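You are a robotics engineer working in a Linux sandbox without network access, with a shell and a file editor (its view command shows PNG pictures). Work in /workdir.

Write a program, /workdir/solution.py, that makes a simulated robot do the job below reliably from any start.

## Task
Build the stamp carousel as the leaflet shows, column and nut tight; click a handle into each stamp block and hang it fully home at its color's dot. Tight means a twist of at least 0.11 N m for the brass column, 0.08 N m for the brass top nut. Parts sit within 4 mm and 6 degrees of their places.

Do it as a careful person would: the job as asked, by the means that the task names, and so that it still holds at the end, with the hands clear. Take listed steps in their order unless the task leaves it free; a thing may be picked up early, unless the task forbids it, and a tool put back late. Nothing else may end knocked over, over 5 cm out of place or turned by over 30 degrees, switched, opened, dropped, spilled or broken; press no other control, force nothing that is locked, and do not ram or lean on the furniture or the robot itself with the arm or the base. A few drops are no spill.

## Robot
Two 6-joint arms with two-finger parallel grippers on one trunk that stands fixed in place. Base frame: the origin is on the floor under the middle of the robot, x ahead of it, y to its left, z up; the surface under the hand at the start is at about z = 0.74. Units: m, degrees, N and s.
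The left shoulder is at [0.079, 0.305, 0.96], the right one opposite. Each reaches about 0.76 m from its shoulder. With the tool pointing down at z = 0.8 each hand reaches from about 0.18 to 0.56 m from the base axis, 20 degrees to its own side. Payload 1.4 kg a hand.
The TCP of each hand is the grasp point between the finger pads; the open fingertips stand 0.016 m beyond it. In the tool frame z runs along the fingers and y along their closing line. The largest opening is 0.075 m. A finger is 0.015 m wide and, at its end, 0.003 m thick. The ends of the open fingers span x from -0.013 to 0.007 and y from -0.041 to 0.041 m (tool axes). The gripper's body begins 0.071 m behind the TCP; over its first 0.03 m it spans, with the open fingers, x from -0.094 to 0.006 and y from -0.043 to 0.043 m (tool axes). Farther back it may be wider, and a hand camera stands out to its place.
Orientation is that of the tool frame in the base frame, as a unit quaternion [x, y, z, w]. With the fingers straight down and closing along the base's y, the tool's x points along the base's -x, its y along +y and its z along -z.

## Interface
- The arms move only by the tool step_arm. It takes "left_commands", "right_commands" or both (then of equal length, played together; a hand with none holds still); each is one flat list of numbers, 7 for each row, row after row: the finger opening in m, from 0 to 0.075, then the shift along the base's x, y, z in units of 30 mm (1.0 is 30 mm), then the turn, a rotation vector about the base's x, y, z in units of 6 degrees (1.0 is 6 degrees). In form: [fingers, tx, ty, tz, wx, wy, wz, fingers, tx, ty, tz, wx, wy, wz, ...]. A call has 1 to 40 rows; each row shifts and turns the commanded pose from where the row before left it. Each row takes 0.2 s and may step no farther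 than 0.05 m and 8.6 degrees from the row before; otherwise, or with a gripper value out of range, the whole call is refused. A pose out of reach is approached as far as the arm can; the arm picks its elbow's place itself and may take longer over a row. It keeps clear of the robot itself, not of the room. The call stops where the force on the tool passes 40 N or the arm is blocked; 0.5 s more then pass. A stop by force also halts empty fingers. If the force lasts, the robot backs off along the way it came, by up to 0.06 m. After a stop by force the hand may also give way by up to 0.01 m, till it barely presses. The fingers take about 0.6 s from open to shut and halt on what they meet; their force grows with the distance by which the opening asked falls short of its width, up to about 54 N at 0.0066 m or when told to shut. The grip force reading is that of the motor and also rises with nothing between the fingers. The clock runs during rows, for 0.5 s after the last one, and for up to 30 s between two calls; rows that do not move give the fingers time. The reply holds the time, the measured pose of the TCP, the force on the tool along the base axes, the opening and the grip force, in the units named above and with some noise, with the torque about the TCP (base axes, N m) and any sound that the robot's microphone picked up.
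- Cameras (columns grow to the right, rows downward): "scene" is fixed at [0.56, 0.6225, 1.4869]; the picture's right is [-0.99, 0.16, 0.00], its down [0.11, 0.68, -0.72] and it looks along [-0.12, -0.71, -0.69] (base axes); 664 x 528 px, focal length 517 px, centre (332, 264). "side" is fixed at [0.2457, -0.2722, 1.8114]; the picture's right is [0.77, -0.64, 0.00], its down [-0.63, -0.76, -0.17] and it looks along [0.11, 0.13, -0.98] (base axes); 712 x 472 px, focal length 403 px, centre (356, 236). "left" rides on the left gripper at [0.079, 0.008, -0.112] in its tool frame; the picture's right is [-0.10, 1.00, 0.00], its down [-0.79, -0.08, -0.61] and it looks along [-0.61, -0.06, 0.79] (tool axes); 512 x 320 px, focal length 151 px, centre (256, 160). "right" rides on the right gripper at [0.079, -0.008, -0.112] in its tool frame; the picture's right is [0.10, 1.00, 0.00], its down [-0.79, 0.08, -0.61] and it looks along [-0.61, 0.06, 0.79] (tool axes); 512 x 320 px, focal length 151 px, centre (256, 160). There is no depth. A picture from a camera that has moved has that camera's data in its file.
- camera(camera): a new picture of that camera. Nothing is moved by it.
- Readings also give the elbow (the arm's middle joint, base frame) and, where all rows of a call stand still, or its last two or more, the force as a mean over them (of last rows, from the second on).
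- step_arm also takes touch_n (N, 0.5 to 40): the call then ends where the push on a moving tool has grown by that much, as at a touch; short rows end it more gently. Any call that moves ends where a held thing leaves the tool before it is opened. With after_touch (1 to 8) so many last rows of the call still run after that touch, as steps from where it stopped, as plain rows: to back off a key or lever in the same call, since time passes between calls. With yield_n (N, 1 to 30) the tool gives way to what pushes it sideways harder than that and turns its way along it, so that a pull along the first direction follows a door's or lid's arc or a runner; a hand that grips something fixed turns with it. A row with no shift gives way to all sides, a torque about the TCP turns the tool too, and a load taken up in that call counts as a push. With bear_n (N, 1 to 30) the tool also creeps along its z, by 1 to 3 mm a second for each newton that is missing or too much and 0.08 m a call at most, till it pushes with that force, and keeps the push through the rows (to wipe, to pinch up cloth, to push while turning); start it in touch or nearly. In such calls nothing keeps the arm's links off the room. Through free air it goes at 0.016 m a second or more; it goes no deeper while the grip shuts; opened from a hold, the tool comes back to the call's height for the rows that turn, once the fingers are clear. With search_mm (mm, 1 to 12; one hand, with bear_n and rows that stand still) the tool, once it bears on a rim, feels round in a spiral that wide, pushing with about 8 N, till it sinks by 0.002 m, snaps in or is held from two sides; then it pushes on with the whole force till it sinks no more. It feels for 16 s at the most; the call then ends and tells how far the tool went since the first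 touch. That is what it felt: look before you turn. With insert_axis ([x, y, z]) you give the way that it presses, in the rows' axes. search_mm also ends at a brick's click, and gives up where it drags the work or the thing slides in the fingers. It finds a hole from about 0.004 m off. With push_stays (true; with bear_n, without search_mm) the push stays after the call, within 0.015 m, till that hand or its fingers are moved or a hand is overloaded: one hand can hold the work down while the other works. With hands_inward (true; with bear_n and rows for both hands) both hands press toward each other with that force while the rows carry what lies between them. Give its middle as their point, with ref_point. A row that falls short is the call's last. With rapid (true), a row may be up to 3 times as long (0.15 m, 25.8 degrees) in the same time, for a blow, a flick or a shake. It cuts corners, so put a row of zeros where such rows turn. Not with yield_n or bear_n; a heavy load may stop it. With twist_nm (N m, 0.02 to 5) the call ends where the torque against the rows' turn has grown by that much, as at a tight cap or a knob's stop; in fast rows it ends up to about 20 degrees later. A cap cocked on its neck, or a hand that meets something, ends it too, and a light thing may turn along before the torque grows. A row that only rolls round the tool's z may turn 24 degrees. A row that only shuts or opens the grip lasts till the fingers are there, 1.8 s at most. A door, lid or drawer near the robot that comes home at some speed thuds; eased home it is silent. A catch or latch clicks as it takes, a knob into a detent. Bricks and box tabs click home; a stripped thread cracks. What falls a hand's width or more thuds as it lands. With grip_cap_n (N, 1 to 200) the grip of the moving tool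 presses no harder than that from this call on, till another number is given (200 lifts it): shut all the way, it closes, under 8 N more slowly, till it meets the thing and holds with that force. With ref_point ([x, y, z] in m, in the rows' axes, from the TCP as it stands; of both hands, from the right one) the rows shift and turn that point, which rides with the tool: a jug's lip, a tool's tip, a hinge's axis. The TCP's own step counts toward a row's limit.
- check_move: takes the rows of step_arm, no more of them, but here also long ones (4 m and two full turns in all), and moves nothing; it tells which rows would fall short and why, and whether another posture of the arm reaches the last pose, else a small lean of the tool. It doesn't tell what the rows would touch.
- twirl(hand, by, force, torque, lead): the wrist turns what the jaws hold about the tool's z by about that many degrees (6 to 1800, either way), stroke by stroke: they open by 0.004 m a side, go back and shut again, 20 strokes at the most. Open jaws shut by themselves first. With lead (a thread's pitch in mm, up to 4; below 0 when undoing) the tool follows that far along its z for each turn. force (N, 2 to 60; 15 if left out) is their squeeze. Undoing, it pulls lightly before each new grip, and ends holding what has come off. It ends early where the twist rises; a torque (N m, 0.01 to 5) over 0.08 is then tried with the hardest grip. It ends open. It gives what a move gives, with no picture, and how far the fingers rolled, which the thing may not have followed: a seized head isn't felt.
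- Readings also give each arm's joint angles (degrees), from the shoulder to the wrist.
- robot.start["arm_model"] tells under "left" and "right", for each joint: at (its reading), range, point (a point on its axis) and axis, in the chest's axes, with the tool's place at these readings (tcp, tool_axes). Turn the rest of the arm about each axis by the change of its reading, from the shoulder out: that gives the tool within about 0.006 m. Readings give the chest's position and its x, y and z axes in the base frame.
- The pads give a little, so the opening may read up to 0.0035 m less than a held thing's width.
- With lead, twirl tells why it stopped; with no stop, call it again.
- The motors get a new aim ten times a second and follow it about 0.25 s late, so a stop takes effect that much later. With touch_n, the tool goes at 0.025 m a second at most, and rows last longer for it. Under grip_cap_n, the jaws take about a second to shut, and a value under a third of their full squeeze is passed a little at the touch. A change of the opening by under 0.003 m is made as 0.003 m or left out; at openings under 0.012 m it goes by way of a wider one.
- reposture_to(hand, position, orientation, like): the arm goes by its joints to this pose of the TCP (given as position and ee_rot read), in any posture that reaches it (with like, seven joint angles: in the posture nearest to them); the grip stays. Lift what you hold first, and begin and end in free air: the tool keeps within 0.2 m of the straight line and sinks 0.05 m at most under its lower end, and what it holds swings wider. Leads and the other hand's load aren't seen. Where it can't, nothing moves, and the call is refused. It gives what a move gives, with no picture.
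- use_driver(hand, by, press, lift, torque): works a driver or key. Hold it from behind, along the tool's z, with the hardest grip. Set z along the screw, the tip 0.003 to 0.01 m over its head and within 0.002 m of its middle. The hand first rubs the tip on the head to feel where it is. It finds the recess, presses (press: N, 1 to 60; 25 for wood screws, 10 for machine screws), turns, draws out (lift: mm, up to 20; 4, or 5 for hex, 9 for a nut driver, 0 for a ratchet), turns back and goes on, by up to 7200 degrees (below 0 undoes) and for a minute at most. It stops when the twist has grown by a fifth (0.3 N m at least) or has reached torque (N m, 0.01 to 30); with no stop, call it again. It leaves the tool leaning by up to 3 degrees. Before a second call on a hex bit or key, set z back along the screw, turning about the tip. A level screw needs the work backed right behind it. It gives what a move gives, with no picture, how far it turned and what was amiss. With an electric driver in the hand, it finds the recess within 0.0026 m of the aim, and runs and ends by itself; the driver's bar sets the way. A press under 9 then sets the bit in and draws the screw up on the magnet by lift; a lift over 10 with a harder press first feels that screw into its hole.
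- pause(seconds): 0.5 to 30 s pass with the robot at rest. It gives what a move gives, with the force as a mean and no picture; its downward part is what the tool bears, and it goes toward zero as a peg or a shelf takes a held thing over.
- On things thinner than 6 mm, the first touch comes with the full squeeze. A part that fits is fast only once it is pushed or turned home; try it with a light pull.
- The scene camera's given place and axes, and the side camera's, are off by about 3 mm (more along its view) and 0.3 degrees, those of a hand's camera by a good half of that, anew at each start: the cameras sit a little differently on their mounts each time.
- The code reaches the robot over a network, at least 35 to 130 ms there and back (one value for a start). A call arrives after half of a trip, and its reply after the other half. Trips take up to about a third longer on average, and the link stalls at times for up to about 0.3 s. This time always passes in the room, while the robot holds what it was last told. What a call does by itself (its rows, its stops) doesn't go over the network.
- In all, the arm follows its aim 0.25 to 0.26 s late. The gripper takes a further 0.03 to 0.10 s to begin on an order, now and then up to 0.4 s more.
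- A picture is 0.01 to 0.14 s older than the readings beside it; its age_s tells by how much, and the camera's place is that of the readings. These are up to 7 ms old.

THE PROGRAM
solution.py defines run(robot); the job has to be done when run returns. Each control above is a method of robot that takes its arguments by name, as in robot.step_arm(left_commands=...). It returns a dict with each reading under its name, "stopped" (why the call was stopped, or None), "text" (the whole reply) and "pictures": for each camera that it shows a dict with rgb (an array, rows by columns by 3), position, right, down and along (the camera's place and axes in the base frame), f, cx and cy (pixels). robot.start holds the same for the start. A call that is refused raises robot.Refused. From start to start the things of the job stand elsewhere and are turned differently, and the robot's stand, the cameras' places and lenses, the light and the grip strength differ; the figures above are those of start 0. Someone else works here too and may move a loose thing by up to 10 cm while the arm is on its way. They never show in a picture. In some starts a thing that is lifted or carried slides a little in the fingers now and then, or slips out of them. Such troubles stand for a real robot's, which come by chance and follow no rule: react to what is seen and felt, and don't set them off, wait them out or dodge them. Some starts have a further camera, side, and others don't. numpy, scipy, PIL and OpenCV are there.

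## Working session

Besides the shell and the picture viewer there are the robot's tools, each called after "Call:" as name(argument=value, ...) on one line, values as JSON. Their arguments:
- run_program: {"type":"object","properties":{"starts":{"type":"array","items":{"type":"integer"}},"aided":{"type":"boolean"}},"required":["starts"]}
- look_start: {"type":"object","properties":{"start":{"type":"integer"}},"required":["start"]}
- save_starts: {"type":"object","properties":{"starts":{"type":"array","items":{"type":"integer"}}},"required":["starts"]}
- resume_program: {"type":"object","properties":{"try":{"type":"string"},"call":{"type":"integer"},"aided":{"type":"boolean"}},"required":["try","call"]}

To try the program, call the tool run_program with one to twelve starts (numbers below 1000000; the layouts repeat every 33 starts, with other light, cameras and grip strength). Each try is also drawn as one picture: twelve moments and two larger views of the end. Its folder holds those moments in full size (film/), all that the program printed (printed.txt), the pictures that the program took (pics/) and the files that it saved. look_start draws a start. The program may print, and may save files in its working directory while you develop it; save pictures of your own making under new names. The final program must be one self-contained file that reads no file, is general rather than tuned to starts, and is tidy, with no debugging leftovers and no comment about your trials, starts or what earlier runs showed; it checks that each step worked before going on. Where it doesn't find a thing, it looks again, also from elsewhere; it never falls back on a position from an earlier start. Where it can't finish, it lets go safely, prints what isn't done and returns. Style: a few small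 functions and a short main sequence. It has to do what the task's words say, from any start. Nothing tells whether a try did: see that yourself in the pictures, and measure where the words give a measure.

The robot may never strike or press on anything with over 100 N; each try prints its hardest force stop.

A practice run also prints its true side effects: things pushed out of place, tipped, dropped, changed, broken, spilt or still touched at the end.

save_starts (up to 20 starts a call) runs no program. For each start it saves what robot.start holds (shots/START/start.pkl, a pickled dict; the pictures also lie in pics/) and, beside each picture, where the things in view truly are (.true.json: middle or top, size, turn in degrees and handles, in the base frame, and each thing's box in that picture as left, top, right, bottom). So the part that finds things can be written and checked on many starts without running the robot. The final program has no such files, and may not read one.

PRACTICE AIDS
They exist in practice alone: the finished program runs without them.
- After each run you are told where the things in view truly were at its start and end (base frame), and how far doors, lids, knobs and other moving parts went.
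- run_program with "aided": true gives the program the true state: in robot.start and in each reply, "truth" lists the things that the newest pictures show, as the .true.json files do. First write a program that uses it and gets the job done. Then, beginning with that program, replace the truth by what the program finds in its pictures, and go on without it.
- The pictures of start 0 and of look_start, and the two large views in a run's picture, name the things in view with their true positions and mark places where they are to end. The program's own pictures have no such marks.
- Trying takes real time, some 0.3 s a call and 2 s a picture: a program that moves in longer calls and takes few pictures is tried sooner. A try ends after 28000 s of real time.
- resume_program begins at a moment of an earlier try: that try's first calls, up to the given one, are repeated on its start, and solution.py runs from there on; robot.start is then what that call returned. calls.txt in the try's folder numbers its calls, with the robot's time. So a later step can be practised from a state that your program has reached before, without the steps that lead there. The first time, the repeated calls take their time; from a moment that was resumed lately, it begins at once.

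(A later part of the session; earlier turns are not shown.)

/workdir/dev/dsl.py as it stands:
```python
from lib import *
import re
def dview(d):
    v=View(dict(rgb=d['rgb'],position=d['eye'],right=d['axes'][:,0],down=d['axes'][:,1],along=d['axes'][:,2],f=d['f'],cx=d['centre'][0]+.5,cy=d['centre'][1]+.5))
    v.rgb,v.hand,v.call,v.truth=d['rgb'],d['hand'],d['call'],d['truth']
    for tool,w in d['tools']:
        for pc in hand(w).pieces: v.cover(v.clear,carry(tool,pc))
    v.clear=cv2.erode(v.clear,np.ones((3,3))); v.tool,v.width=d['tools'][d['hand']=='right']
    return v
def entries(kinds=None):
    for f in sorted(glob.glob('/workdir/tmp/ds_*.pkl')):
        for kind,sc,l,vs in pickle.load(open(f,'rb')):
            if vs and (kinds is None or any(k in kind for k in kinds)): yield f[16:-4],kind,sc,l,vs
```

```bash
cd /workdir && cat src/30_shapes.py src/40_vision.py
```

```text
# ---------------------------------------------------------------- shapes of the parts and the hands

class Shape:
    """A turned solid, in mm.  Its profile runs from the bottom's middle outward and up, as (height, radius);
    a word in it names the material from there on.  Its rests are the ways that it may lie about, as the
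    height of its middle over the table and the tilt of its axis; dots are (material, middle, radius)."""

    def __init__(self, profile, middle, rests, dots=()):
        corners, self.materials = [], []
        for entry in profile:
            if isinstance(entry, str):
                material = entry
            else:
                corners.append(entry)
                self.materials.append(material)
        self.corners, self.middle, self.rests, self.dots = np.array(corners) / 1000, middle / 1000, rests, dots
        self.height, self.radius = self.corners.max(0)
        self.material = self.materials[np.searchsorted(self.corners[:, 0] >= self.middle, True) - 1]
        self.table = self.distances()
        self.surface = self.skin(min(0.008, self.radius / 3))[0]
        self.probes = self.spread_probes()

    def distances(self):
        """Signed distance to the surface, on a grid of millimetres over height and radius."""
        s, r = np.meshgrid(np.arange(-0.04, self.height + 0.04, 0.001), np.arange(0, self.radius + 0.04, 0.001))
        grid, sides = np.dstack([s, r])[:, :, None] - self.corners[:-1], np.diff(self.corners, axis=0)
        share = np.clip((grid * sides).sum(-1) / (sides ** 2).sum(-1), 0, 1)
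        distance = norm(grid - share[..., None] * sides).min(-1)
        outline = np.float32(self.corners * 1000)
        inside = [cv2.pointPolygonTest(outline, (a * 1000, b * 1000 + 0.01), False) > 0 for a, b in zip(s.flat, r.flat)]
        return np.where(np.reshape(inside, s.shape), -distance, distance).astype(np.float32)

    def gap(self, local):
        """Distance from points in the shape's own axes to its surface, up to 4 cm."""
        cells = np.stack([local[..., 2] + 0.04, norm(local[..., :2])], -1) * 1000
        return lookup(self.table, cells, 0.04)

    def skin(self, spacing):
        """Points on the surface with their normals and materials."""
        points, normals, materials = [], [], []
        for a, b, material in zip(self.corners, self.corners[1:], self.materials):
            count = int(norm(b - a) / spacing) + 1
            for s, r in a + np.outer((np.arange(count) + 0.5) / count, b - a):
                around = circle(int(2 * np.pi * r / spacing) + 3)
                points.append(around * r + UP * s)
                normals.append(unit(around * (b - a)[0] - UP * (b - a)[1]))
                materials += [material] * len(around)
        return np.vstack(points), np.vstack(normals), np.array(materials)

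    def spread_probes(self):
        """Points just under the surface by material, and points just off it with their normals."""
        points, normals, materials = self.skin(0.003)
        odds = (0.3 + norm(normals[:, :2])) / np.maximum(norm(points[:, :2]), 0.004) ** 1.5      # slim lengths tell its direction
        order = np.argsort(RANDOM.exponential(1 / odds if self.material == 'walnut' else 1 + 0 * odds))
        points, normals, materials = points[order], normals[order], materials[order]
        inside = [(material, middle + circle(3) * radius / 3, 0.25) for material, middle, radius in self.dots]
        for material in sorted(set(materials) - {'dark'} | {self.material}):
            importance = 1.0 if material == self.material else 0.25
            pick = np.flatnonzero(materials == material)[:int(70 * importance)]
            inside.append((material, points[pick] - 0.002 * normals[pick], importance))
        pick = np.flatnonzero(self.gap(points + 0.006 * normals) > 0.005)[:140]
        halo, normals = points[pick] + 0.006 * normals[pick], normals[pick]
        if self.radius > 0.05:
            halo, normals = circle(30) * (self.radius + 0.012), np.zeros((30, 3))
        return inside, halo, normals

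    def edges(self, eye):
        """Points of the outline as seen from an eye in the shape's own axes: place, tangent, outward, material."""
        found, sides = [], unit(np.diff(self.corners, axis=0))
        spacing = max(0.0015, self.radius / 12)
        for a, b, (ds, dr), material in zip(self.corners, self.corners[1:], sides, self.materials):
            count = int(norm(b - a) / spacing)
            for s, r in a + np.outer((np.arange(count) + 0.5) / max(count, 1), b - a):
                graze = (r * ds + dr * (eye[2] - s)) / (ds * norm(eye[:2]) + 1e-9)
                if abs(graze) < 1:
                    for out in level(bearing(eye) + np.degrees(np.arccos(graze)) * np.array([1, -1])):
                        found.append((out * r + UP * s, out * dr + UP * ds, out * ds - UP * dr, material))
        for i, (s, r) in enumerate(self.corners[1:-1]):
            for out in circle(int(2 * np.pi * r / spacing) + 1):
                point, normals = out * r + UP * s, [out * ds - UP * dr for ds, dr in sides[i:i + 2]]
                facing = [normal @ (eye - point) > 0 for normal in normals]
                if facing[0] != facing[1]:
                    found.append((point, np.cross(UP, out), sum(normals), self.materials[i + facing[1]]))
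                elif facing[0] and self.materials[i] != self.materials[i + 1]:
                    found.append((point, np.cross(UP, out), out * sides[i, 1] + UP * sides[i, 0], self.materials[i]))
        for material, middle, radius in self.dots:
            found += [(middle + out * radius, np.cross(UP, out), out, material) for out in circle(20)]
        points, tangents, outward, materials = map(np.array, zip(*found))
        rays = points[:, None] + unit(eye - points)[:, None] * np.geomspace(0.002, 0.13, 70)[:, None]
        seen = self.gap(rays).min(1) > -0.0005
        return points[seen], tangents[seen], outward[seen], materials[seen]

    def hulls(self):
        """Convex pieces that make up the solid."""
        rings = [circle(16) * r + UP * s for s, r in self.corners]
        return [np.vstack(pair) for pair in zip(rings, rings[1:])]


def block(colour):
    return ['dark', (0, 0), (0, 17), colour, (2.5, 17), (2.5, 19), (20, 19), (21, 18), 'dark']


def handle(tip):
    grip = [(13, 8), (16, 5), (37.5, 5), (38.5, 11.3), (45, 12.3), (52, 11.8), (57, 8.5), (59, 4), (59, 0)]
    return ['brass', (tip + 9, 8), 'walnut'] + [(tip + height, radius) for height, radius in grip]


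SLOT = {colour: -60 * i for i, colour in enumerate(COLOURS)}       # bearings on the wheel
SHAPES = {
    'foot': Shape(['dark', (0, 0), (0, 62), (5, 62), (7, 59), (18, 19), (20, 17), (20, 3.6), (30, 3.6), (30, 0)], 6, [(6, 0)]),
    'wheel': Shape(['dark', (0, 0), (0, 76), (4, 76), (4, 13), (22, 13), (22, 4.3), (12, 4.3), (12, 0)], 3, [(3, 0)],
                   [(colour, level(SLOT[colour]) * 0.0313 + UP * 0.0043, 0.0077) for colour in COLOURS]),
    **{f'{colour} stamp': Shape(block(colour) + handle(12), 11, [(11, 0), (17.5, 97)]) for colour in COLOURS},
    **{f'{colour} block': Shape(block(colour) + [(21, 4), (12, 4), (12, 0)], 11, [(11, 0), (19, 90), (10, 180)]) for colour in COLOURS},
    'column': Shape(['brass', (0, 0), (0, 15), (3, 15), (12, 9), (76, 8.5), (81, 12.5), (84, 12.5), (84, 4), (108, 4),
                     (108, 2.7), (117, 2.7), (117, 0)], 42, [(14, 91.5), (42, 0)]),
    'nut': Shape(['brass', (0, 0), (0, 9), (4, 9), (7, 13), (18, 13), (22, 7.5), (24, 0)], 12, [(12, 0), (13, 90)]),
    'handle': Shape(['walnut', (0, 0), (0, 3.6), 'brass', (8.5, 3.8)] + handle(0), 47,
                    [(12.3, 90), (36, 45), (52, 0), (12.3, 82), (47, 0), (12, 180), (12.3, 101), (27.3, 90)]),
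    'knob': Shape(['walnut', (49.5, 0)] + handle(12)[-7:], 59, [])}


class Part:
    """A part with its pose: on the table, in a hand, or built into the carousel."""

    def __init__(self, kind, pose):
        self.kind, self.shape, self.mount = kind, SHAPES[kind], pose
        self.holder, self.score, self.turned = None, 1.0, 0.0
        self.built = self.sure = False      # let go of in the carousel, and seen to be right there
        self.missed = False     # a hand went for it, or tried to fit it, in vain

    @property
    def pose(self):
        return self.holder.pose() @ self.mount if self.holder else self.mount

    @pose.setter
    def pose(self, pose):
        self.mount = inverse(self.holder.pose()) @ pose if self.holder else pose

    @property
    def middle(self):
        return spot(self.pose, self.shape.middle)

    @property
    def surface(self):
        return carry(self.pose, self.shape.surface)

    def pass_to(self, arm):
        """Notes that a hand, or none, holds the part from now on."""
        pose = self.pose
        if self.holder:
            self.holder.load = None
        if arm:
            arm.load = self
        self.holder = arm
        self.pose = pose


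def slab(*levels):
    """Corners of a convex piece of the hand, from levels (z, least x, most x, least y, most y) in mm."""
    return np.array([[x, y, z] for z, *box in levels for x in box[:2] for y in box[2:]]) / 1000


FINGER = [slab((17.5, -12, 4, 0, 3), (-2, -29, 5, 0, 9)),
          slab((-2, -29, 5, 0, 9), (-25, -55, 5, 0, 17), (-55, -85, 5, 0, 26), (-66, -85, 6, 0, 29))]
BODY = [slab((-61, -94, 6, -43, 43), (-85, -94, 6, -43, 43)),
        slab((-85, -75, -13, -31, 31), (-200, -75, -13, -31, 31))]
CAMERA_AND_WRIST = [slab((-106, 0, 99, -25, 25), (-135, 0, 99, -25, 25)),
                    slab((-130, -90, 0, -45, 45), (-275, -90, 0, -45, 45))]
PAD = np.array([-0.004, 0.0, 0.008])        # the middle of the finger pads


class Hand:
    """The solid of a hand in its tool axes."""

    def __init__(self, opening):
        self.pieces = [(piece + [0, opening / 2, 0]) * [1, side, 1] for piece in FINGER for side in (1, -1)] + BODY
        hulls = [ConvexHull(piece) for piece in self.pieces + CAMERA_AND_WRIST]
        self.planes = [np.unique(hull.equations.round(5), axis=0) for hull in hulls]
        edges = [pair for hull in hulls for pair in hull.points[hull.simplices[:, :2]]]
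        self.corners = np.vstack([hull.points for hull in hulls])
        points = [np.linspace(a, b, int(norm(b - a) / 0.012) + 2) for a, b in edges] + [self.corners]
        self.surface = np.unique(np.vstack(points).round(4), axis=0)

    def gap(self, local):
        """Roughly the distance from points to the hand, up to 4 cm."""
        gaps = np.full(local.shape[:-1], 0.04)
        near = (np.abs(local - [0, 0, -0.13]) < [0.14, 0.11, 0.19]).all(-1)
        gaps[near] = np.min([(planes[:, :3] @ local[near].T + planes[:, 3:]).max(0) for planes in self.planes], 0)
        return np.minimum(gaps, 0.04)


@lru_cache(maxsize=None)
def whole_millimetre_hand(millimetres):
    return Hand(millimetres / 1000)


def hand(opening):
    return whole_millimetre_hand(round(opening * 1000))


# ---------------------------------------------------------------- finding and measuring parts

GRID, CELL = Grain.grid([0.15, -0.9], [0.95, 0.8])[::2, ::2], 2 * Grain.CELL


def climb(score, size, rounds=5, count=250):
    """The x, in standard deviations of its prior, for which a log likelihood is highest."""
    mean, covariance = np.zeros(size), np.eye(size)
    for _ in range(rounds):
        x = mean + RANDOM.standard_normal((count, size)) @ np.linalg.cholesky(covariance).T * 1.3
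        best = x[np.argsort(norm(x) ** 2 / 2 - score(x))[:count // 10]]
        mean, covariance = best.mean(0), np.cov(best.T) + 0.04 * covariance
    return mean


def blot(view, mask, part):
    for hull in part.shape.hulls():
        view.cover(mask, carry(part.pose, hull))


def sights(views, points, others=()):
    """The best views of some points, each with a mask of what neither hands nor other parts hide, and a weight."""
    found, centre = [], points.mean(0)
    for view in views:
        depth, mask = (centre - view.eye) @ view.axes[:, 2], view.clear.copy()
        rays = points[:, None] + unit(view.eye - points)[:, None] * np.arange(0.006, 0.2, 0.003)[:, None]
        for other in others:
            if norm(other.middle - centre) < 0.3 and other.shape.gap(carry(inverse(other.pose), rays)).min() < 0:
                blot(view, mask, other)
        weight, clear = min(view.f / depth / 800, 1.0), lookup(mask, view.project(points)).mean()
        if depth > 0.03 and clear > 0.02:
            found.append((weight * clear, (view, mask, weight)))
    return [entry for _, entry in sorted(found, key=lambda entry: -entry[0])[:4]]


def sample(part):
    """Some points of a part's surface, clear of its two ends."""
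    points = part.shape.surface[np.abs(part.shape.surface[:, 2] / part.shape.height - 0.55) < 0.44]
    return carry(part.pose, points[::len(points) // 60 + 1])


def agreement(shape, poses, masked):
    """How well the pictures' colours bear out these poses: near 1 for the true one."""
    inside, halo, normals = shape.probes
    total = np.zeros(len(poses))
    for material, points, importance in inside + [(shape.material, halo, -0.6)]:
        points, have, seen = carry(poses, points), 0.0, 0.02
        for view, mask, weight in masked:
            pixels = view.project(points)
            weights = weight * lookup(mask, pixels)
            if importance < 0:
                gaze = unit(spot(poses[0]) - view.eye) @ poses[:, :3, :3]
                weights = weights * np.exp(-(gaze @ normals.T / 0.3) ** 2)
            have, seen = have + (weights * view.share(material, pixels)).mean(1), seen + weights.mean(1)
        total = total + importance * have / seen
    return total / sum(importance for _, _, importance in inside)


def edge_strengths(shape, pose, view, mask):
    """For each point of the outline: how edge-like the picture is across it, and how a change of pose moves it."""
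    points, tangents, outward, materials = shape.edges(carry(inverse(pose), view.eye[None])[0])
    points, R = carry(pose, points), pose[:3, :3]
    pixels = view.project(points)
    slopes = (view.project(points[:, None] + 1e-4 * np.eye(3)) - pixels[:, None]) / 1e-4
    normals = unit(np.einsum('ni,nij->nj', tangents @ R.T, slopes))[:, ::-1] * [1, -1]
    pull = np.einsum('nij,nj->ni', slopes, normals)
    sign = np.sign((pull * (outward @ R.T)).sum(1))[:, None]
    lines = pixels[:, None] + (normals * sign)[:, None] * np.arange(-20, 21)[:, None] / 2
    tones = lookup(blur(view.tones, 0.6), lines) * [2.2, 2.0, 1.0]
    step = norm(tones[:, 5:-3] - tones[:, 3:-5])
    own = np.zeros(lines.shape[:2])
    for material in set(materials):
        own[materials == material] = view.share(material, lines[materials == material])
    own = (own[:, :-2] + own[:, 1:-1] + own[:, 2:]) / 3
    strength = step / (step + 0.2) * (0.25 + own[:, :-6] * (1 - own[:, 6:]))
    seen = lookup(mask, lines[:, 16:25]).min(1) > 0.5
    moves = np.c_[pull, np.cross(points - spot(pose, shape.middle), pull)] * sign
    return np.float32(strength[seen]), moves[seen]


def fit(shape, pose, masked, freedom):
    """Fits a pose to the pictures.  The rows of freedom are its likely shifts and turns about its middle."""
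    moved = lambda x: nudged(pose, x @ freedom, shape.middle)
    x = climb(lambda x: 150 * agreement(shape, moved(x), masked), len(freedom), 3, 150)
    for scale in (0.5, 0.25):
        found = [edge_strengths(shape, moved(x), view, mask) for view, mask, _ in masked]
        if sum(len(strength) for strength, _ in found) < 12:
            return pose, 0.0
        strength, moves = map(np.concatenate, zip(*found))
        likely = np.log(0.06 + strength)

        def score(step):
            across = np.clip(16 + 2 * step * scale @ freedom @ moves.T, 0, 32)
            cells = np.dstack([across, np.broadcast_to(np.arange(len(moves)), across.shape)])
            return 0.5 * lookup(likely, cells).sum(1) + (norm(step) ** 2 - norm(x + step * scale) ** 2) / 2
        x = x + scale * climb(score, len(freedom), 6)
    return moved(x), agreement(shape, moved(x)[None], masked)[0]


def resting(shape, shift=0.003):
    """The freedom of a part that lies or stands on something."""
    tilt = 0.07 if shape is SHAPES['handle'] else 0.005
    return np.diag([shift, shift, 0.0005, tilt, tilt, 0.08])


def material_map(views, grid, material):
    """The share of a material at points, over the views that show them."""
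    have, seen = 0.0, 0.1
    for view in views:
        pixels = view.project(grid)
        weights = lookup(view.clear, pixels) * np.clip(view.f / norm(grid - view.eye) / 800, 0, 1)
        have, seen = have + weights * view.share(material, pixels), seen + weights
    return np.float32(have / seen)


def peaks(shape, views, allowed, height, count):
    """Places where the middle of such a shape may be."""
    grid = GRID + UP * height / 1000
    share, sigma = material_map(views, grid, shape.material), 0.45 * shape.radius / CELL
    blob = (blur(share, sigma) - 0.7 * blur(share, 2.5 * sigma)) * allowed
    tops = (blob == cv2.dilate(blob, np.ones((7, 7)))) & (blob > 0.08)
    return grid[tops][np.argsort(-blob[tops])[:count]]


def unlikely(rig, shape, poses):
    """What speaks against poses in which a part floats over the table and the rack, or sinks into anything."""
    local = shape.surface[::len(shape.surface) // 100 + 1]
    points = carry(poses, local)
    support = np.minimum(points[..., 2] - TABLE, rig.table.rack_gap(points))
    misfit = np.maximum(support.min(1), -support[:, norm(local[:, :2]) > 0.004].min(1))       # pegs go in holes
    near = [part for part in rig.parts if norm(part.middle - spot(poses[0])) < 0.2]
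    overlap = np.max([0 * misfit] + [-part.shape.gap(carry(inverse(part.pose), points)).min(1) for part in near], 0)
    return 30 * np.maximum(misfit - 0.003, 0) + 50 * np.maximum(overlap - 0.002, 0)


def guess(rig, shape, masked, place, rest):
    """The best pose of a shape that rests in a given way near a place, and its merit."""
    long, merit = shape.height > 0.1, lambda poses: agreement(shape, poses, masked) - unlikely(rig, shape, poses)
    count = 500 if shape.dots or long else 150 if rest[1] % 180 else 40
    spread, best = 0.02 if long else 0.003 + shape.radius / 15, (-9.0, None)
    for scale in (1.0, 0.5, 1.0, 1.0) if long else (1.0, 0.5):
        middles = place + RANDOM.normal(0, spread * scale, (count, 3)) * [1, 1, 0]
        poses = frame(middles) @ spin(RANDOM.uniform(0, 360, count)) @ pitch(rest[1]) @ frame(-UP * shape.middle)
        start = poses[merit(poses).argmax()]
        moved = lambda x: nudged(start, x @ np.diag([spread / 2, spread / 2, 0, 0, 0, 0.15])[[0, 1, 5]], shape.middle)
        pose = moved(climb(lambda x: 150 * merit(moved(x)), 3, 3, 50))
        best = max(best, (merit(pose[None])[0], pose), key=lambda entry: entry[0])
        place = spot(best[1], shape.middle)
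        if best[0] < 0.12:
            break
    return best


def parts(rig, kind):
    return [part for part in rig.parts if part.kind == kind]


def stamps_at_work(rig):
    return [part for part in rig.parts if 'stamp' in part.kind and not part.sure]


def missing(rig, kind):
    return rig.stock.count(kind) - len(parts(rig, kind))


def search(rig, kind, views, least):
    """Adds the missing parts of a kind that the pictures bear out so well, and blots them out of the pictures."""
    shape, likely = SHAPES[kind], []
    for rank, rest in enumerate(shape.rests):
        for place in peaks(shape, views, rig.table.top, rest[0], missing(rig, kind) + 3):
            merit, pose = guess(rig, shape, sights(views, place + circle(8) * shape.radius), place, rest)
            likely.append((merit - rank * (0.015 if kind == 'handle' else 0.2), pose))
    for merit, pose in sorted(likely, key=lambda entry: -entry[0]):
        part = Part(kind, pose)
        if merit > 0.1 and missing(rig, kind) and unlikely(rig, shape, pose[None]) < 0.2:
            part.pose, part.score = fit(shape, pose, sights(views, sample(part)), resting(shape))
            if part.score - unlikely(rig, shape, part.pose[None]) > least:
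                rig.parts.append(part)
                for view in views:
                    blot(view, view.clear, part)
```

```bash
cd /workdir && cat src/20_arm.py; cat dev/fake.py; cat dev/x8.py; cat dev/x10.py; cat dev/e17.py
```

```text
# ---------------------------------------------------------------- moving an arm

SLACK = np.radians([[0.2, 0.25, 0.42, 0.24, 0.35, 0.3], [0, 0.04, 0, 0, 0, 0]])     # half dead band, and more per N m
STIFFNESS = np.array([80.0, 80.0, 80.0, 10.0, 10.0, 10.0])      # N m per radian


def eased(count):
    """Shares of a way for rows that start and end gently."""
    speeds = np.minimum(np.minimum(np.arange(count), np.arange(count)[::-1]) + 1, 4)
    return np.cumsum(speeds) / speeds.sum()


def body_gap(tools):
    """How far fingertips, camera, gripper and wrist stay from where the robot keeps them off its plate and shoulders."""
    points = carry(tools, np.array([[0, 0, 0.01], [0.09, 0, -0.12], [-0.09, 0, -0.07], [-0.044, 0, -0.2]]))
    plate = norm(np.maximum(points[..., ::2] - [0.14, 0.84], 0)) - 0.06
    shoulders = norm(np.maximum(np.abs(np.abs(points) - [0.06, 0.3, 0.5]) - [0, 0, 0.5], 0)) - 0.08
    return np.min([plate, shoulders, points[..., 0] - 0.05], (0, -1))


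class Arm:
    """Moves one hand by its true pose, making up for the joints' friction and give."""

    def __init__(self, rig, name):
        self.rig, self.name = rig, name
        self.sign = 1 if name == 'left' else -1
        self.chain = Chain(rig.robot.start['arm_model'][name], np.array(rig.robot.start['chest position']))
        self.side = np.zeros(6)         # where the motors' aim stands within the dead bands
        self.push = np.zeros(3)         # the force that the hand is to exert
        self.fix = np.eye(4)            # what the model missed in the last picture, in tool axes
        self.opening = OPEN
        self.load = self.hold = None        # the part in the hand, and how it is held
        self.mishaps = []       # poses at which something went wrong
        self.home = frame([0.22, 0.35 * self.sign, 0.95], attitude(0))
        self.read(rig.robot.start)

    @property
    def other(self):
        return self.rig.arms[self.sign > 0]

    def read(self, reply):
        q = np.radians(reply[self.name + '_joint angles'])[JOINTS]
        p, R, points, axes = self.chain.frames(q)
        read = Rotation.from_quat(reply[self.name + '_ee_rot']).as_matrix()
        J = np.r_[15 * np.cross(axes, p - points).T, axes.T, np.eye(6)]
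        miss = np.r_[15 * (reply[self.name + '_position'] - p), rotvec(read @ R.T), np.zeros(6)]
        self.q = q + np.linalg.lstsq(J, miss, rcond=None)[0]        # both readings are rounded
        self.width = reply[self.name + '_grip_width']
        self.force = np.array(reply[self.name + '_ft_force'])
        self.torque = np.array(reply[self.name + '_ft_torque'])

    def pose(self, q=None):
        return self.rig.calibration.pose(self, self.q if q is None else q) @ self.fix

    def parked(self):
        return norm(spot(self.pose()) - spot(self.home)) < 0.03

    def links(self, tool):
        return self.chain.solve(frame(-self.rig.calibration.base(self)) @ tool @ inverse(self.fix))

    def joints(self, tool):
        """Motor angles that bring the hand truly to a pose."""
        q = links = self.links(tool)
        if np.isnan(links).any():
            raise Trouble(f'the {self.name} hand cannot reach {np.round(spot(tool), 3)}')
        for _ in range(2):
            q = links - self.rig.calibration.bend(self, q)
        return q

    def room(self, tools):
        """How many degrees the joints stay from their limits, from a straight elbow and from the body at these poses."""
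        links = self.links(tools)
        q = links - self.rig.calibration.bend(self, WORKING)
        room = np.minimum(q - self.chain.limits[0], self.chain.limits[1] - q).min(-1)
        elbow = np.degrees(np.minimum(links, self.chain.solve(tools))[..., 2])
        return np.nan_to_num(np.min([np.degrees(room), (elbow - 22) / 2.5, 500 * body_gap(tools)], 0), nan=-90)

    def straight(self, goal, step=0.02):
        """Motor angles along a straight line to a pose."""
        start, turns = self.pose(), np.degrees(np.abs(self.joints(goal) - self.q)) / [2, 1.5, 2, 3, 4, 5]
        change = difference(goal, start)
        return [self.joints(nudged(start, change * share)) for share in eased(int(max(norm(change[:3]) / step, *turns)) + 2)]

    def slack(self, q):
        return SLACK[0] + SLACK[1] * np.abs(self.chain.load(q))

    def aim(self, q):
        """The commanded pose that holds the arm at q against friction and the push."""
        p, _, points, axes = self.chain.frames(q)
        return self.chain.pose(q + self.side * self.slack(q) + np.cross(axes, p - points) @ self.push / STIFFNESS)

    def rows(self, path, push=None):
        """Rows of step_arm for a path of motor angles, along which the push changes evenly."""
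        rows, before, aim = [], self.q, self.aim(self.q)
        for q, force in zip(path, np.linspace(self.push, self.push if push is None else push, len(path) + 1)[1:]):
            self.side, self.push = np.clip(self.side + (q - before) / np.radians(0.12), -1, 1), force
            change = difference(self.aim(q), aim)
            shift, twist = change[:3], np.degrees(change[3:])
            count = int(max(norm(shift) / 0.049, norm(twist) / 8.5)) + 1
            rows += [[self.opening, *(shift / 0.03 / count), *(twist / 6 / count)]] * count
            before, aim = q, nudged(aim, change)
        return rows

    def play(self, rows, **options):
        """Runs rows; returns why they were stopped, or None."""
        for first in range(0, len(rows), 40):
            commands = [float(x) for x in np.ravel(rows[first:first + 40])]
            reply = self.rig.call('step_arm', **{self.name + '_commands': commands}, **options)
            if reply['stopped'] or 'out of reach' in reply['text']:
                self.side = np.zeros(6)
                return reply['stopped'] or 'out of reach'
        return None

    def follow(self, path, push=None):
        stopped = self.play(self.rows(path, push))
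        if stopped:
            raise Trouble(f'the {self.name} arm stopped: {stopped}')
        self.side = np.clip(self.side + (path[-1] - self.q) / self.slack(self.q), -1, 1)

    def line(self, goal, step=0.02):
        self.follow(self.straight(goal, step))

    def press(self, push):
        """Changes the force that the hand exerts, staying where it is."""
        if norm(push - self.push):
            self.follow([self.q] * (int(norm(push - self.push) / 2) + 1), push)

    def settle(self, goal, within, tip, along):
        """Nudges a point of the hand until it is that near its goal across a direction, and within 2 mm along it.
        Returns False where something is in the way."""
        asked, target = np.zeros(3), carry(goal, tip[None])[0]
        start = carry(self.pose(), tip[None])[0]
        for count in range(10):
            at = carry(self.pose(), tip[None])[0]
            if norm(asked - (at - start)) > 0.025 or norm(self.force + self.push) > 15:
                self.line(frame(at - start - asked) @ self.pose())
                return norm(target - at) < 0.007
            _, _, points, axes = self.chain.frames(self.q)
            moves, miss, across = np.cross(axes, at - points), target - at, np.eye(3) - np.outer(along, along)
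            if norm(miss) > 0.006 or norm(difference(goal, self.pose())[3:]) > np.radians(2.5 + count / 4):
                asked += miss
                self.line(goal, 0.005)
                continue
            if abs(miss @ along) > 0.002 * (1 + count / 8):
                steps = [np.linalg.pinv(moves.T * np.isin(range(6), (big, 3, 4)), 0.1) @ miss for big in (1, 2)]
                step = min(steps, key=lambda step: norm(step @ moves - miss) + 0.05 * norm(step))
            elif norm(across @ miss) > within * (1 + count / 8):
                step = np.linalg.pinv(across @ moves.T * np.isin(range(6), (3, 4)), 0.3) @ miss     # the wrist sticks least
            else:
                break
            asked += step @ moves
            self.follow([self.q + step / 2, self.q + step])
        return True

    def grip(self, opening, force=200):
        self.opening = opening
        self.play([[opening, 0, 0, 0, 0, 0, 0]], grip_cap_n=force)

    def look(self):
        """A picture of the hand's camera with its true pose."""
        view = self.rig.picture(self.name)
        change = self.rig.calibration.place_hand(self, view)
        model = self.rig.calibration.pose(self, self.q)
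        self.fix = np.eye(4) if change is None else inverse(model) @ nudged(model, change)
        return self.rig.mask_hands(view)


class Rig:
    """The robot with its two arms and their calibration, and what it knows of the table and the parts."""

    def __init__(self, robot):
        self.robot = robot
        self.arms = self.left, self.right = Arm(self, 'left'), Arm(self, 'right')
        self.calibration = Calibration({arm.name: arm.chain for arm in self.arms})
        self.wood = {camera: View(robot.start['pictures'][camera]).usual for camera in ('left', 'right', 'scene')}
        self.table = self.builder = self.site = None
        self.parts, self.heard = [], ''
        self.stock = ['foot', 'column', 'wheel', 'nut'] + [f'{colour} block' for colour in COLOURS] + ['handle'] * 6

    def call(self, control, **arguments):
        try:
            reply = getattr(self.robot, control)(**arguments)
        except self.robot.Refused as refusal:
            raise Trouble(f'{control} was refused: {refusal}')
        for arm in self.arms:
            arm.read(reply)
        sounds = ' '.join(line for line in reply['text'].split('\n') if line.startswith('heard'))
        self.heard += sounds
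        if 'pop' in sounds:
            raise Trouble('a handle came out of its block')
        return reply

    def picture(self, camera):
        return View(self.robot.camera(camera=camera)['pictures'][camera], self.wood[camera])

    def mask_hands(self, view):
        for arm in self.arms:
            for piece in hand(arm.width).pieces:
                view.cover(view.clear, carry(arm.pose(), piece))
        view.clear = cv2.erode(view.clear, np.ones((3, 3)))
        return view

    def scene(self):
        view = self.picture('scene')
        if self.calibration.grain is None:
            self.calibration.grain = Grain(view)
        else:
            self.calibration.grain.add(view)
        self.calibration.place_scene(view)
        return self.mask_hands(view)
"""kinematic stand-in: python dev/fake.py N...  (planner + control flow only)"""
exec(open("/workdir/dev/lib.py").read())
import builtins
VERB=os.environ.get('V')
def note(*a):
    if VERB: print(*a)
def show(*a): pass
def mm(v): return str(np.round(np.array(v)*1000,1))
def holdstr(h): return 's%.0f t%d o%.0f c%.1f' % (h.height * 1000, h.tilt, h.opening * 1000, h.cost)
SLACK=SLACK*1e-3; STIFFNESS=STIFFNESS*1e3
class Kin:
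    Refused=KeyError
    def __init__(s,start): s.start=start; s.state={k:v for k,v in start.items() if k!='pictures'}; s.t=0; s.n=0; s.strokes=0; s.worst=(1,'')
    def step_arm(s,**k):
        s.n+=1; stopped=None
        for arm in s.rig.arms:
            if arm.name+'_commands' not in k: continue
            rows=np.reshape(k[arm.name+'_commands'],(-1,7)); T=arm.chain.pose(arm.q); s.t+=0.2*len(rows)+0.6
            for r in rows:
                T=nudged(T,np.r_[r[1:4]*.03,np.radians(r[4:]*6)]); q=arm.chain.solve(T)
                if np.isnan(q).any() or (q<arm.chain.limits[0]).any() or (q>arm.chain.limits[1]).any(): print('   OUT OF RANGE',arm.name,s.step,np.degrees(q).round(0)); break
            if 'twist_nm' in k: s.strokes+=1
            s.state[arm.name+'_ft_torque']=[0,0,0.4*(s.strokes>=8)]
            j=np.zeros(7); j[JOINTS]=np.degrees(q); n=arm.name
            s.state.update({n+'_joint angles':j,n+'_position':spot(T),n+'_ee_rot':Rotation.from_matrix(T[:3,:3]).as_quat(),n+'_grip_width':rows[-1,0] if rows[-1,0]>0 else s.w})
        return dict(s.state,stopped=stopped,text='heard: snap')
def look(arm):
    class V: eye=carry(arm.pose(),np.array([[.079,0,-.112]]))[0]
    return V
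Arm.look=look; Rig.scene=lambda s:None
def measured(rig,part,views,least=0): return True
def survey(rig): park(rig)
look_everywhere=survey
def check_hanging(rig,stamp,views): stamp.pose=frame(slot(the(rig,'wheel'),stamp.shape.material,HOME)); stamp.built=stamp.sure=True
_close=close
def close(arm,w,f=200): arm.rig.robot.w=w; _close(arm,w)
def peck(arm,tool,carrying,above): arm.line(frame(-UP*0.008*(above<0.01))@tool); arm.rig.robot.strokes=0; arm.rig.robot.t+=12
_route=route
def route(rig,part,goal):
    t=time.process_time(); r=_route(rig,part,goal); note('    route',part.kind,part.middle.round(2),'%.1f'%r[0],' | '.join(a.name[0].upper()+' '+holdstr(h) for a,h in r[1]),'%.1fs'%(time.process_time()-t)); COST[id(r[1])]=r[0]; return r
COST={}; _take=take
def take(part,steps):
    OUT.append(part.kind.split()[0][:3]+('S' if 'stamp' in part.kind else '')+':'+''.join(a.name[0].upper() for a,h in steps)+'%.0f'%COST[id(steps)]); return _take(part,steps)
def world(n):
    st=start(n); k=Kin(st); rig=k.rig=Rig(k); rig.calibration.state[:]=0
    if os.path.exists(f'/workdir/tmp/w{n}.pkl') and n!=7:
        d,P=pickle.load(open(f'/workdir/tmp/w{n}.pkl','rb')); rig.table=object.__new__(Table); rig.table.__dict__=d; rig.parts=[Part(k,p) for k,p,s in P]
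    else:
        rig.parts=[Part(p.kind,p.pose) for p in tparts(n,[t for t in truth(n) if 'rack' not in t['name']])]
        V=[View(st['pictures'][c]) for c in ('scene','side') if c in st['pictures']]; rig.table=tb=Table(V); tb.bare|=GRID[...,0]<0.6; tb.note_clutter(rig.parts)
    return rig
for n in map(int,sys.argv[1:]):
    rig=world(n); OUT=[]; t=time.process_time()
    if os.environ.get('FAR'): a=unit(level(-69.5)-UP*0.026); the(rig,'column').pose=frame(np.array([.729,-.156,.7535])-a*0.0585,swing(UP,a))
    for name,step in steps():
        rig.robot.step=name; note(name)
        try: step(rig)
        except Trouble as e:
            OUT.append(f'**{name}: {e}**')
            if 'stamp' not in name and 'handle' not in name: break
            for a in rig.arms:
                if a.load: a.load.pass_to(None)
    print(n,rig.builder and rig.builder.name[0],np.round(rig.site,2)[:2],'t%.0f'%rig.robot.t,'cpu%.0f'%(time.process_time()-t),*OUT,flush=True)
from lib import *
run='034_start29'
rig,V=replay(run,run+'/cp_2.pkl',194); arm=rig.right
for kind in ('foot','wheel','nut','red block','red stamp','handle'):
    H=holds(kind); M=inverse(np.array([h.mount for h in H])); C=np.array([hand(h.opening).corners for h in H]); best=0
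    for D in np.arange(0.58,0.75,0.005):
        tools=(frame(at_height(arm.chain.root+level(0)*D,TABLE))@ROLLS)[None]@M[:,None]
        ok=(np.einsum('hrj,hnj->hrn',tools[:,:,2,:3],C)+tools[:,:,2,3:]).min(-1)>TABLE
        s=np.full(ok.shape,np.inf); s[ok]=strain(arm,tools[ok],LIFT)
        if np.isfinite(s).any(): best=D; h=H[s.min(1).argmin()]
    print(kind,len(H),'%.3f'%best,h.tilt,spot(h.mount,h.height),'%.1f'%h.cost)
from lib import *
run='034_start18'; rig,V=replay(run,run+'/cp_3.pkl',385); ims=[]
nut=the(rig,'nut')
for c,pose in [(c,frame([.4145,-.463,.74])) for c in (204,208)]+[(c,frame([.254,.027,.74])) for c in (222,225,228)]+[(c,frame([.2107,.0045,.764])@pitch(180)) for c in V if c>236]:
    nut.pose=pose; v=V[c]
    if inview(v,nut.middle) and lookup(v.clear,v.project(nut.middle[None]))[0]>0.5 and (norm(v.eye-nut.middle)<0.27 or c<256): ims.append(label(crop(v,nut,n=180,poses=[(frame([9,9,9]),(0,0,0))]),str(c)))
save(tile(ims[:24],8),'n1.png')
FAULT=[]
_likeliest=likeliest
def likeliest(*a):
    if FAULT: FAULT.pop(); raise Trouble('(practice: recovery from a failed seat)')
    return _likeliest(*a)
def experiment(robot):
    rig=Rig(Spy(robot)); todo=list(steps()); pick_=int(robot.start['left_position'][1]*1e4)%6
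    drill=['red block','red block','blue block','blue block','nut on','column on'][pick_] if DRILL else 'none'
    for i,(name,step) in enumerate(todo):
        note('=====',name,'call',rig.robot.n,'t',rig.robot.last['time_s'])
        if name.endswith(drill): FAULT.append(1)
        if not attempt(rig,step):
            print('NOT DONE',name)
            for tidy in (free_hands, park): attempt(rig, tidy)
            return
        snap(rig,str(i))
    park(rig); note('END call',rig.robot.n,'t',rig.robot.last['time_s']); print('DONE')
DRILL=False
```

```bash
cd /workdir && cat src/00_geometry.py | sed -n 95,212p; cat dev/lib.py | head -80; python dev/x10.py
```

```text
def inverse(pose):
    return np.linalg.inv(pose)


def carry(pose, points):
    """Points given in a pose's axes, as seen from outside."""
    return points @ np.swapaxes(pose[..., :3, :3], -1, -2) + pose[..., None, :3, 3]


def nudged(pose, change, pivot=0.0):
    """A pose shifted by change[:3] and turned by change[3:] about a point of its axis."""
    axes = turn(change[..., 3:]) @ pose[..., :3, :3]
    return frame(spot(pose, pivot) + change[..., :3] - pivot * axes[..., 2], axes)


def difference(goal, pose):
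    """The change that takes a pose to the goal."""
    return np.concatenate([spot(goal) - spot(pose), rotvec(goal @ inverse(pose))], -1)


def at_height(p, z):
    return p * [1, 1, 0] + UP * z


# ---------------------------------------------------------------- pictures

COLOURS = ['red', 'orange', 'yellow', 'green', 'blue', 'purple']

# Log ratios to the table's wood: spread of red/green and green/blue, then (brightness, red/green, green/blue)
# from shade to glare.
PALETTE = {
    'wood': [(.02, .03), (-1.1, -.13, -.27), (-.77, -.05, -.16), (-.54, -.02, -.08), (-.1, 0, 0), (.3, -.04, -.07)],
    'cork': [(.02, .03), (-.8, .02, -.09), (-.5, .04, -.02), (-.05, .06, .08), (.2, .04, .06)],
    'dark': [(.04, .045), (-1.4, -.32, -.46), (-.7, -.2, -.29), (0, -.14, -.18)],
    'walnut': [(.055, .05), (-1.55, -.33, -.53), (-1.3, -.12, -.41), (-1.05, .02, -.28), (-.8, .1, -.18),
               (-.55, .11, -.13), (-.25, .03, -.14)],
    'brass': [(.045, .09), (-.9, .09, .06), (-.57, .11, .24), (-.2, .06, .31), (.2, -.02, .16), (.45, -.07, .04)],
    'red': [(.1, .05), (-1.1, .35, -.38), (-.8, .48, -.31), (-.55, .58, -.22), (-.3, .63, -.2), (0, .33, -.17)],
    'orange': [(.06, .1), (-1.0, .2, -.22), (-.75, .35, -.03), (-.55, .39, .13), (-.1, .34, .24), (.15, .22, .07)],
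    'yellow': [(.03, .1), (-1.0, 0, -.08), (-.68, .05, .23), (-.3, .06, .45), (0, .05, .54), (.2, .03, .36)],
    'green': [(.08, .06), (-1.05, -.48, -.05), (-.55, -.54, .13), (-.25, -.57, .2), (0, -.36, .08)],
    'blue': [(.06, .05), (-1.05, -.44, -.6), (-.27, -.47, -.58), (0, -.3, -.44)],
    'purple': [(.06, .08), (-.9, .12, -.63), (-.23, .19, -.66), (0, .07, -.45)]}


class View:
    """A picture with the pose of its camera, and each material's share in each pixel.  Colours are judged
    against the tone that the table's wood has in that camera; a first picture learns it."""

    def __init__(self, picture, usual=None):
        self.eye = np.array(picture['position'], float)
        self.axes = turn(rotvec(np.array([picture['right'], picture['down'], picture['along']], float).T))
        self.f = picture['f']
        self.centre = np.array([picture['cx'], picture['cy']]) - 0.5
        log = np.log(picture['rgb'].astype(np.float32) + 4)
        self.tones = np.dstack([log[..., :2] - log[..., 1:], log.mean(2)])
        self.usual = self.table_tone() if usual is None else usual
        self.wood = wood_pixels(self.tones, self.usual)
        self.shares = material_shares(self.tones - (lit(self.tones[self.wood > 0]) if self.wood.mean() > 0.01 else self.usual))
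        self.clear = np.ones(log.shape[:2], np.float32)

    def project(self, points):
        d = (points - self.eye) @ self.axes
        return self.centre + self.f * d[..., :2] / np.maximum(d[..., 2:], 1e-4)

    def table_tone(self):
        near = np.array(list(product(np.arange(0.25, 0.55, 0.005), np.arange(-0.45, 0.45, 0.005), [TABLE])))
        return lit(lookup(self.tones, self.project(near))[lookup(np.ones_like(self.tones[..., 0]), self.project(near)) == 1])

    def cover(self, mask, corners):
        """Zeroes a mask where a convex solid shows."""
        if ((corners - self.eye) @ self.axes[:, 2]).min() > 0.01:
            cv2.fillConvexPoly(mask, cv2.convexHull(np.int32(self.project(corners) * 8)), 0, shift=3)

    def share(self, material, pixels):
        return lookup(self.shares[material], pixels) / 255


def hit(eye, rays, z=TABLE):
    return eye + rays * (z - eye[..., 2:]) / np.minimum(rays[..., 2:], -1e-6)


def lookup(image, pixels, outside=0.0):
    """Bilinear samples of an image at pixels given as (..., 2)."""
    flat = np.clip(pixels, -99, 9999).astype(np.float32).reshape(-1, 2)
    padded = np.concatenate([flat, np.zeros((256 - len(flat) % 256, 2), np.float32)]).reshape(-1, 256, 2)
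    found = cv2.remap(image, padded, None, cv2.INTER_LINEAR, borderValue=[outside] * 4)
    return found.reshape((-1,) + image.shape[2:])[:len(flat)].reshape(pixels.shape[:-1] + image.shape[2:])


def blur(image, sigma):
    return cv2.GaussianBlur(image, (0, 0), sigma)


def lit(tones):
    """The middle tone of the brighter half of some pixels."""
    return np.median(tones[tones[:, 2] >= np.median(tones[:, 2])], axis=0)


def wood_pixels(tones, usual):
    """The mask of bare table, known by its tint."""
    near = np.all(np.abs(blur(tones - np.float32(usual), 0.8)[..., :2]) < [0.07, 0.13], axis=-1)
    return cv2.erode(cv2.medianBlur(np.uint8(near), 3), np.ones((5, 5)))


def material_shares(tones):
    red, green, bright = np.moveaxis(blur(tones, 0.6), -1, 0)
    odds = {}
    for material, (spread, *nodes) in PALETTE.items():
        levels, reds, greens = np.array(nodes).T
        miss = (((red - np.interp(bright, levels, reds)) / spread[0]) ** 2
                + ((green - np.interp(bright, levels, greens)) / spread[1]) ** 2
                + ((bright - np.clip(bright, levels[0], levels[-1])) / 0.15) ** 2)
        odds[material] = np.float32((1 + miss / 8) ** -5 / np.prod(spread))
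    total = sum(odds.values()) + 1.0
    return {material: np.uint8(255 * value / total) for material, value in odds.items()}
import os,sys,time,glob; os.environ['OMP_NUM_THREADS']='1'; os.environ['OPENBLAS_NUM_THREADS']='1'
sys.path.insert(0,'/workdir/dev')
from common import *
import common
for f in sorted(glob.glob('/workdir/src/[0-8]*.py'))+['/workdir/dev/harness.py']: exec(compile(open(f).read(),f,'exec'))
cv2.setNumThreads(1)
np.set_printoptions(precision=3,suppress=True,linewidth=190)
SURVEYED=(2,4,7,10,12,15,19,21,23,27,29,31)
def views(name):
    """calibrated survey views"""
    out=[]
    for d in pickle.load(open(f'/workdir/tmp/{name}.pkl','rb')):
        v=View(dict(rgb=d['rgb'],position=d['eye'],right=d['axes'][:,0],down=d['axes'][:,1],along=d['axes'][:,2],f=d['f'],cx=d['centre'][0]+.5,cy=d['centre'][1]+.5))
        v.rgb,v.hand,v.call=d['rgb'],d['hand'],d['call']
        if 'tool' in d:
            v.tool=frame(*d['tool']); v.width=d['width']
            for pc in hand(v.width).pieces: v.cover(v.clear,carry(v.tool,pc))
            v.clear=cv2.erode(v.clear,np.ones((3,3)))
        out.append(v)
    return out
def readlog(run):
    f=open(f'/workdir/runs/{run}/log.pkl','rb')
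    while True:
        try: yield pickle.load(f)
        except EOFError: return
def inview(v,c,m=15):
    u=v.project(np.array(c,float)); return np.all(np.abs(u-v.centre)<v.centre-m) and (np.array(c)-v.eye)@v.axes[:,2]>0.02
def tparts(n,T=None):
    out=[]
    for t in truth(n) if T is None else T:
        k=[k for k in SHAPES if 'stamp' not in k and k in t['name'].replace('stamp block','block')][0]; S=SHAPES[k]; c=np.array(t['centre']); ti=np.radians(t['tilt'])
        a=UP*np.cos(ti)+level(t['yaw'])*np.sin(ti)*(-1 if k=='handle' else 1)
        R=swing(UP,a) if t['tilt']>2 else turn(UP*np.radians(t['yaw']))
        out.append(Part(k,frame(c-a*S.height/2,R))); out[-1].t=t
    return out
def crop(v,part,half=None,n=200,poses=None,rgb=None):
    """zoomed picture round a part with its outline"""
    c=spot(part.pose,part.shape.height/2); half=half or 0.65*max(part.shape.height,2*part.shape.radius)+0.008
    u=v.project(c); h=half*v.f/((c-v.eye)@v.axes[:,2]); s=n/2/h
    M=np.array([[s,0,n/2-s*u[0]],[0,s,n/2-s*u[1]]]); im=cv2.warpAffine(gam(v.rgb if rgb is None else rgb),M,(n,n),flags=cv2.INTER_CUBIC)
    for pose,col in poses or [(part.pose,(0,255,0))]:
        P=carry(pose,part.shape.edges(carry(inverse(pose),v.eye[None])[0])[0])
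        for x in v.project(P)@M[:,:2].T+M[:,2]:
            if 0<=x[0]<n-.5 and 0<=x[1]<n-.5: im[int(round(x[1])),int(round(x[0]))]=col
    return im
def label(im,t): cv2.putText(im,t,(2,11),0,0.38,(255,255,0)); return im
def replay(run,cp,upto,off=0):
    """rig from a checkpoint, with the readings of a later call; returns rig and that call's log entries"""
    d,n,last=pickle.loads(zlib.decompress(open(f'/workdir/runs/{cp}','rb').read()))
    class R:
        Refused=Exception
        def camera(s,camera): return s.next
    r=R(); r.start=last; r.n=n; r.last=last; r.truth=None
    rig,_=unflatten(d,{},r); out={}
    st=next(readlog(run))[2]; rig.wood={c:View(st['pictures'][c]).usual for c in ('left','right','scene')}
    for i,(nm,k,x) in enumerate(readlog(run)):
        j=i+off
        if j<=n: continue
        if j>upto: break
        if nm=='camera':
            r.next=x; r.truth=x.get('truth'); v=rig.scene() if k['camera']=='scene' else getattr(rig,k['camera']).look(); v.rgb=x['pictures'][k['camera']]['rgb']; out[j]=v
        else:
            r.last=x
            for a in rig.arms: a.read(x)
    return rig,out
```

View /workdir/tmp/n1.png

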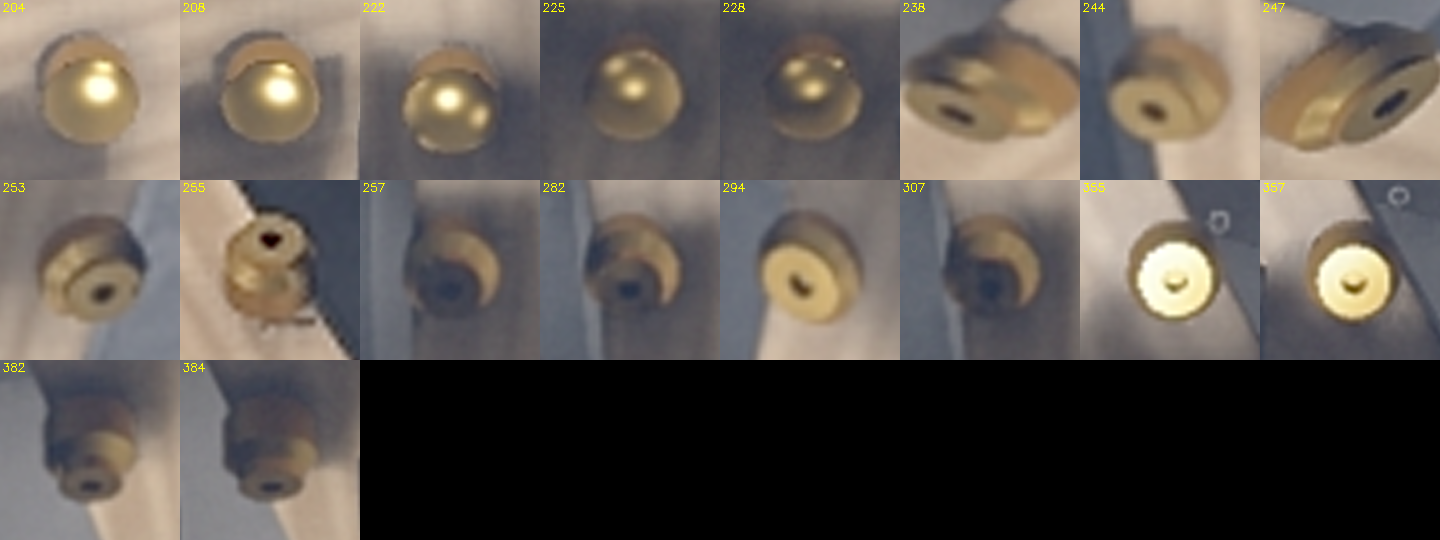

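```bash
cd /workdir && ls tmp/sv_* | tr '\n' ' ' | cut -c1-1500; echo; cat dev/s7.py; ls runs | tail -15; df -h /workdir | tail -1
```

```text
tmp/sv_029_start1.pkl tmp/sv_029_start2.pkl tmp/sv_029_start5.pkl tmp/sv_030_start10.pkl tmp/sv_030_start11.pkl tmp/sv_030_start3.pkl tmp/sv_030_start6.pkl tmp/sv_030_start9.pkl tmp/sv_031_start0.pkl tmp/sv_031_start12.pkl tmp/sv_031_start13.pkl tmp/sv_031_start15.pkl tmp/sv_031_start21.pkl tmp/sv_031_start31.pkl tmp/sv_031_start4.pkl tmp/sv_031_start5.pkl tmp/sv_031_start7.pkl 

"""search on logged surveys"""
from dsl import *
def sview(d):
    h=d['hand']; d=dict(d,hand='left' if h=='scene' else h); return dview(d)
class G: pass
for f in sorted(glob.glob('/workdir/tmp/sv_*.pkl'))[int(sys.argv[1])::2]:
    td,S=pickle.load(open(f,'rb')); tb=object.__new__(Table); tb.__dict__=td
    for j,ds,T in S[:1] if any(k in f for k in ('start6','start8','start12')) else S:
        V=[sview(d) for d in ds]; H=[t for t in T if 'stamp handle' in t['name']]; rig=G(); rig.table=tb
        hs=[t for t in H if t['centre'][2]<0.78 and not any('block' in o['name'] and norm(np.subtract(o['centre'],t['centre']))<0.035 and abs(t['tilt']-o['tilt'])<5 for o in T)]
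        TP=tparts(0,[t for t in T if any(k in t['name'] for k in ('block','wheel','foot','nut','column'))])
        rig.parts=[] if j==22 else [p for p in TP if p.kind!='column' or p.t['tilt']<5]+tparts(0,[t for t in H if t not in hs and t['tilt']<10])
        rig.stock=[p.kind for p in rig.parts]+['handle']*len(hs)+([k for k in SHAPES if k not in('handle','knob') and 'stamp' not in k] if j==22 else []); n0=len(rig.parts)
        for v,p in product(V,rig.parts): blot(v,v.clear,p)
        t0=time.process_time()
        for least,kind in product((0.5,0.3),SHAPES):
            if missing(rig,kind): search(rig,kind,V,least)
        F=[p for p in rig.parts[n0:] if p.kind=='handle']; out=[]
        for t in TP if j==22 else []:
            P=parts(rig,t.kind)
            if not P or norm(spot(P[0].pose,P[0].shape.height/2)-t.t['centre'])>0.011 or P[0].score<0.45: out.append(f'**{t.kind} {[(p.score,spot(p.pose,p.shape.height/2)) for p in P]} {t.t["centre"]}**')
        for t in hs:
            p=min(F,key=lambda p:norm(spot(p.pose,0.0295)-t['centre'])) if F else None
            d=norm(spot(p.pose,0.0295)-t['centre'])*1000 if p else 99; ti=angle(axis(p.pose),UP) if p else 0
            bad=d>10 or abs(ti-t['tilt'])>9
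            out.append(('**%d/%d d%.0f %.2f**'%(t['tilt'],ti,d,p.score) if d<35 else '**MISSING %d %s**'%(t['tilt'],np.round(t['centre'],2))) if bad else '%.2f'%p.score)
        print(f[16:-4],j,len(F),'/',len(hs),*out,'%.0fs'%(time.process_time()-t0),flush=True)
033_start3
033_start32
033_start9
034_start14
034_start18
034_start19
034_start20
034_start24
034_start25
034_start26
034_start27
034_start28
034_start29
034_start3
034_start30
/dev/vda        252G   13G   69G  16% /
```

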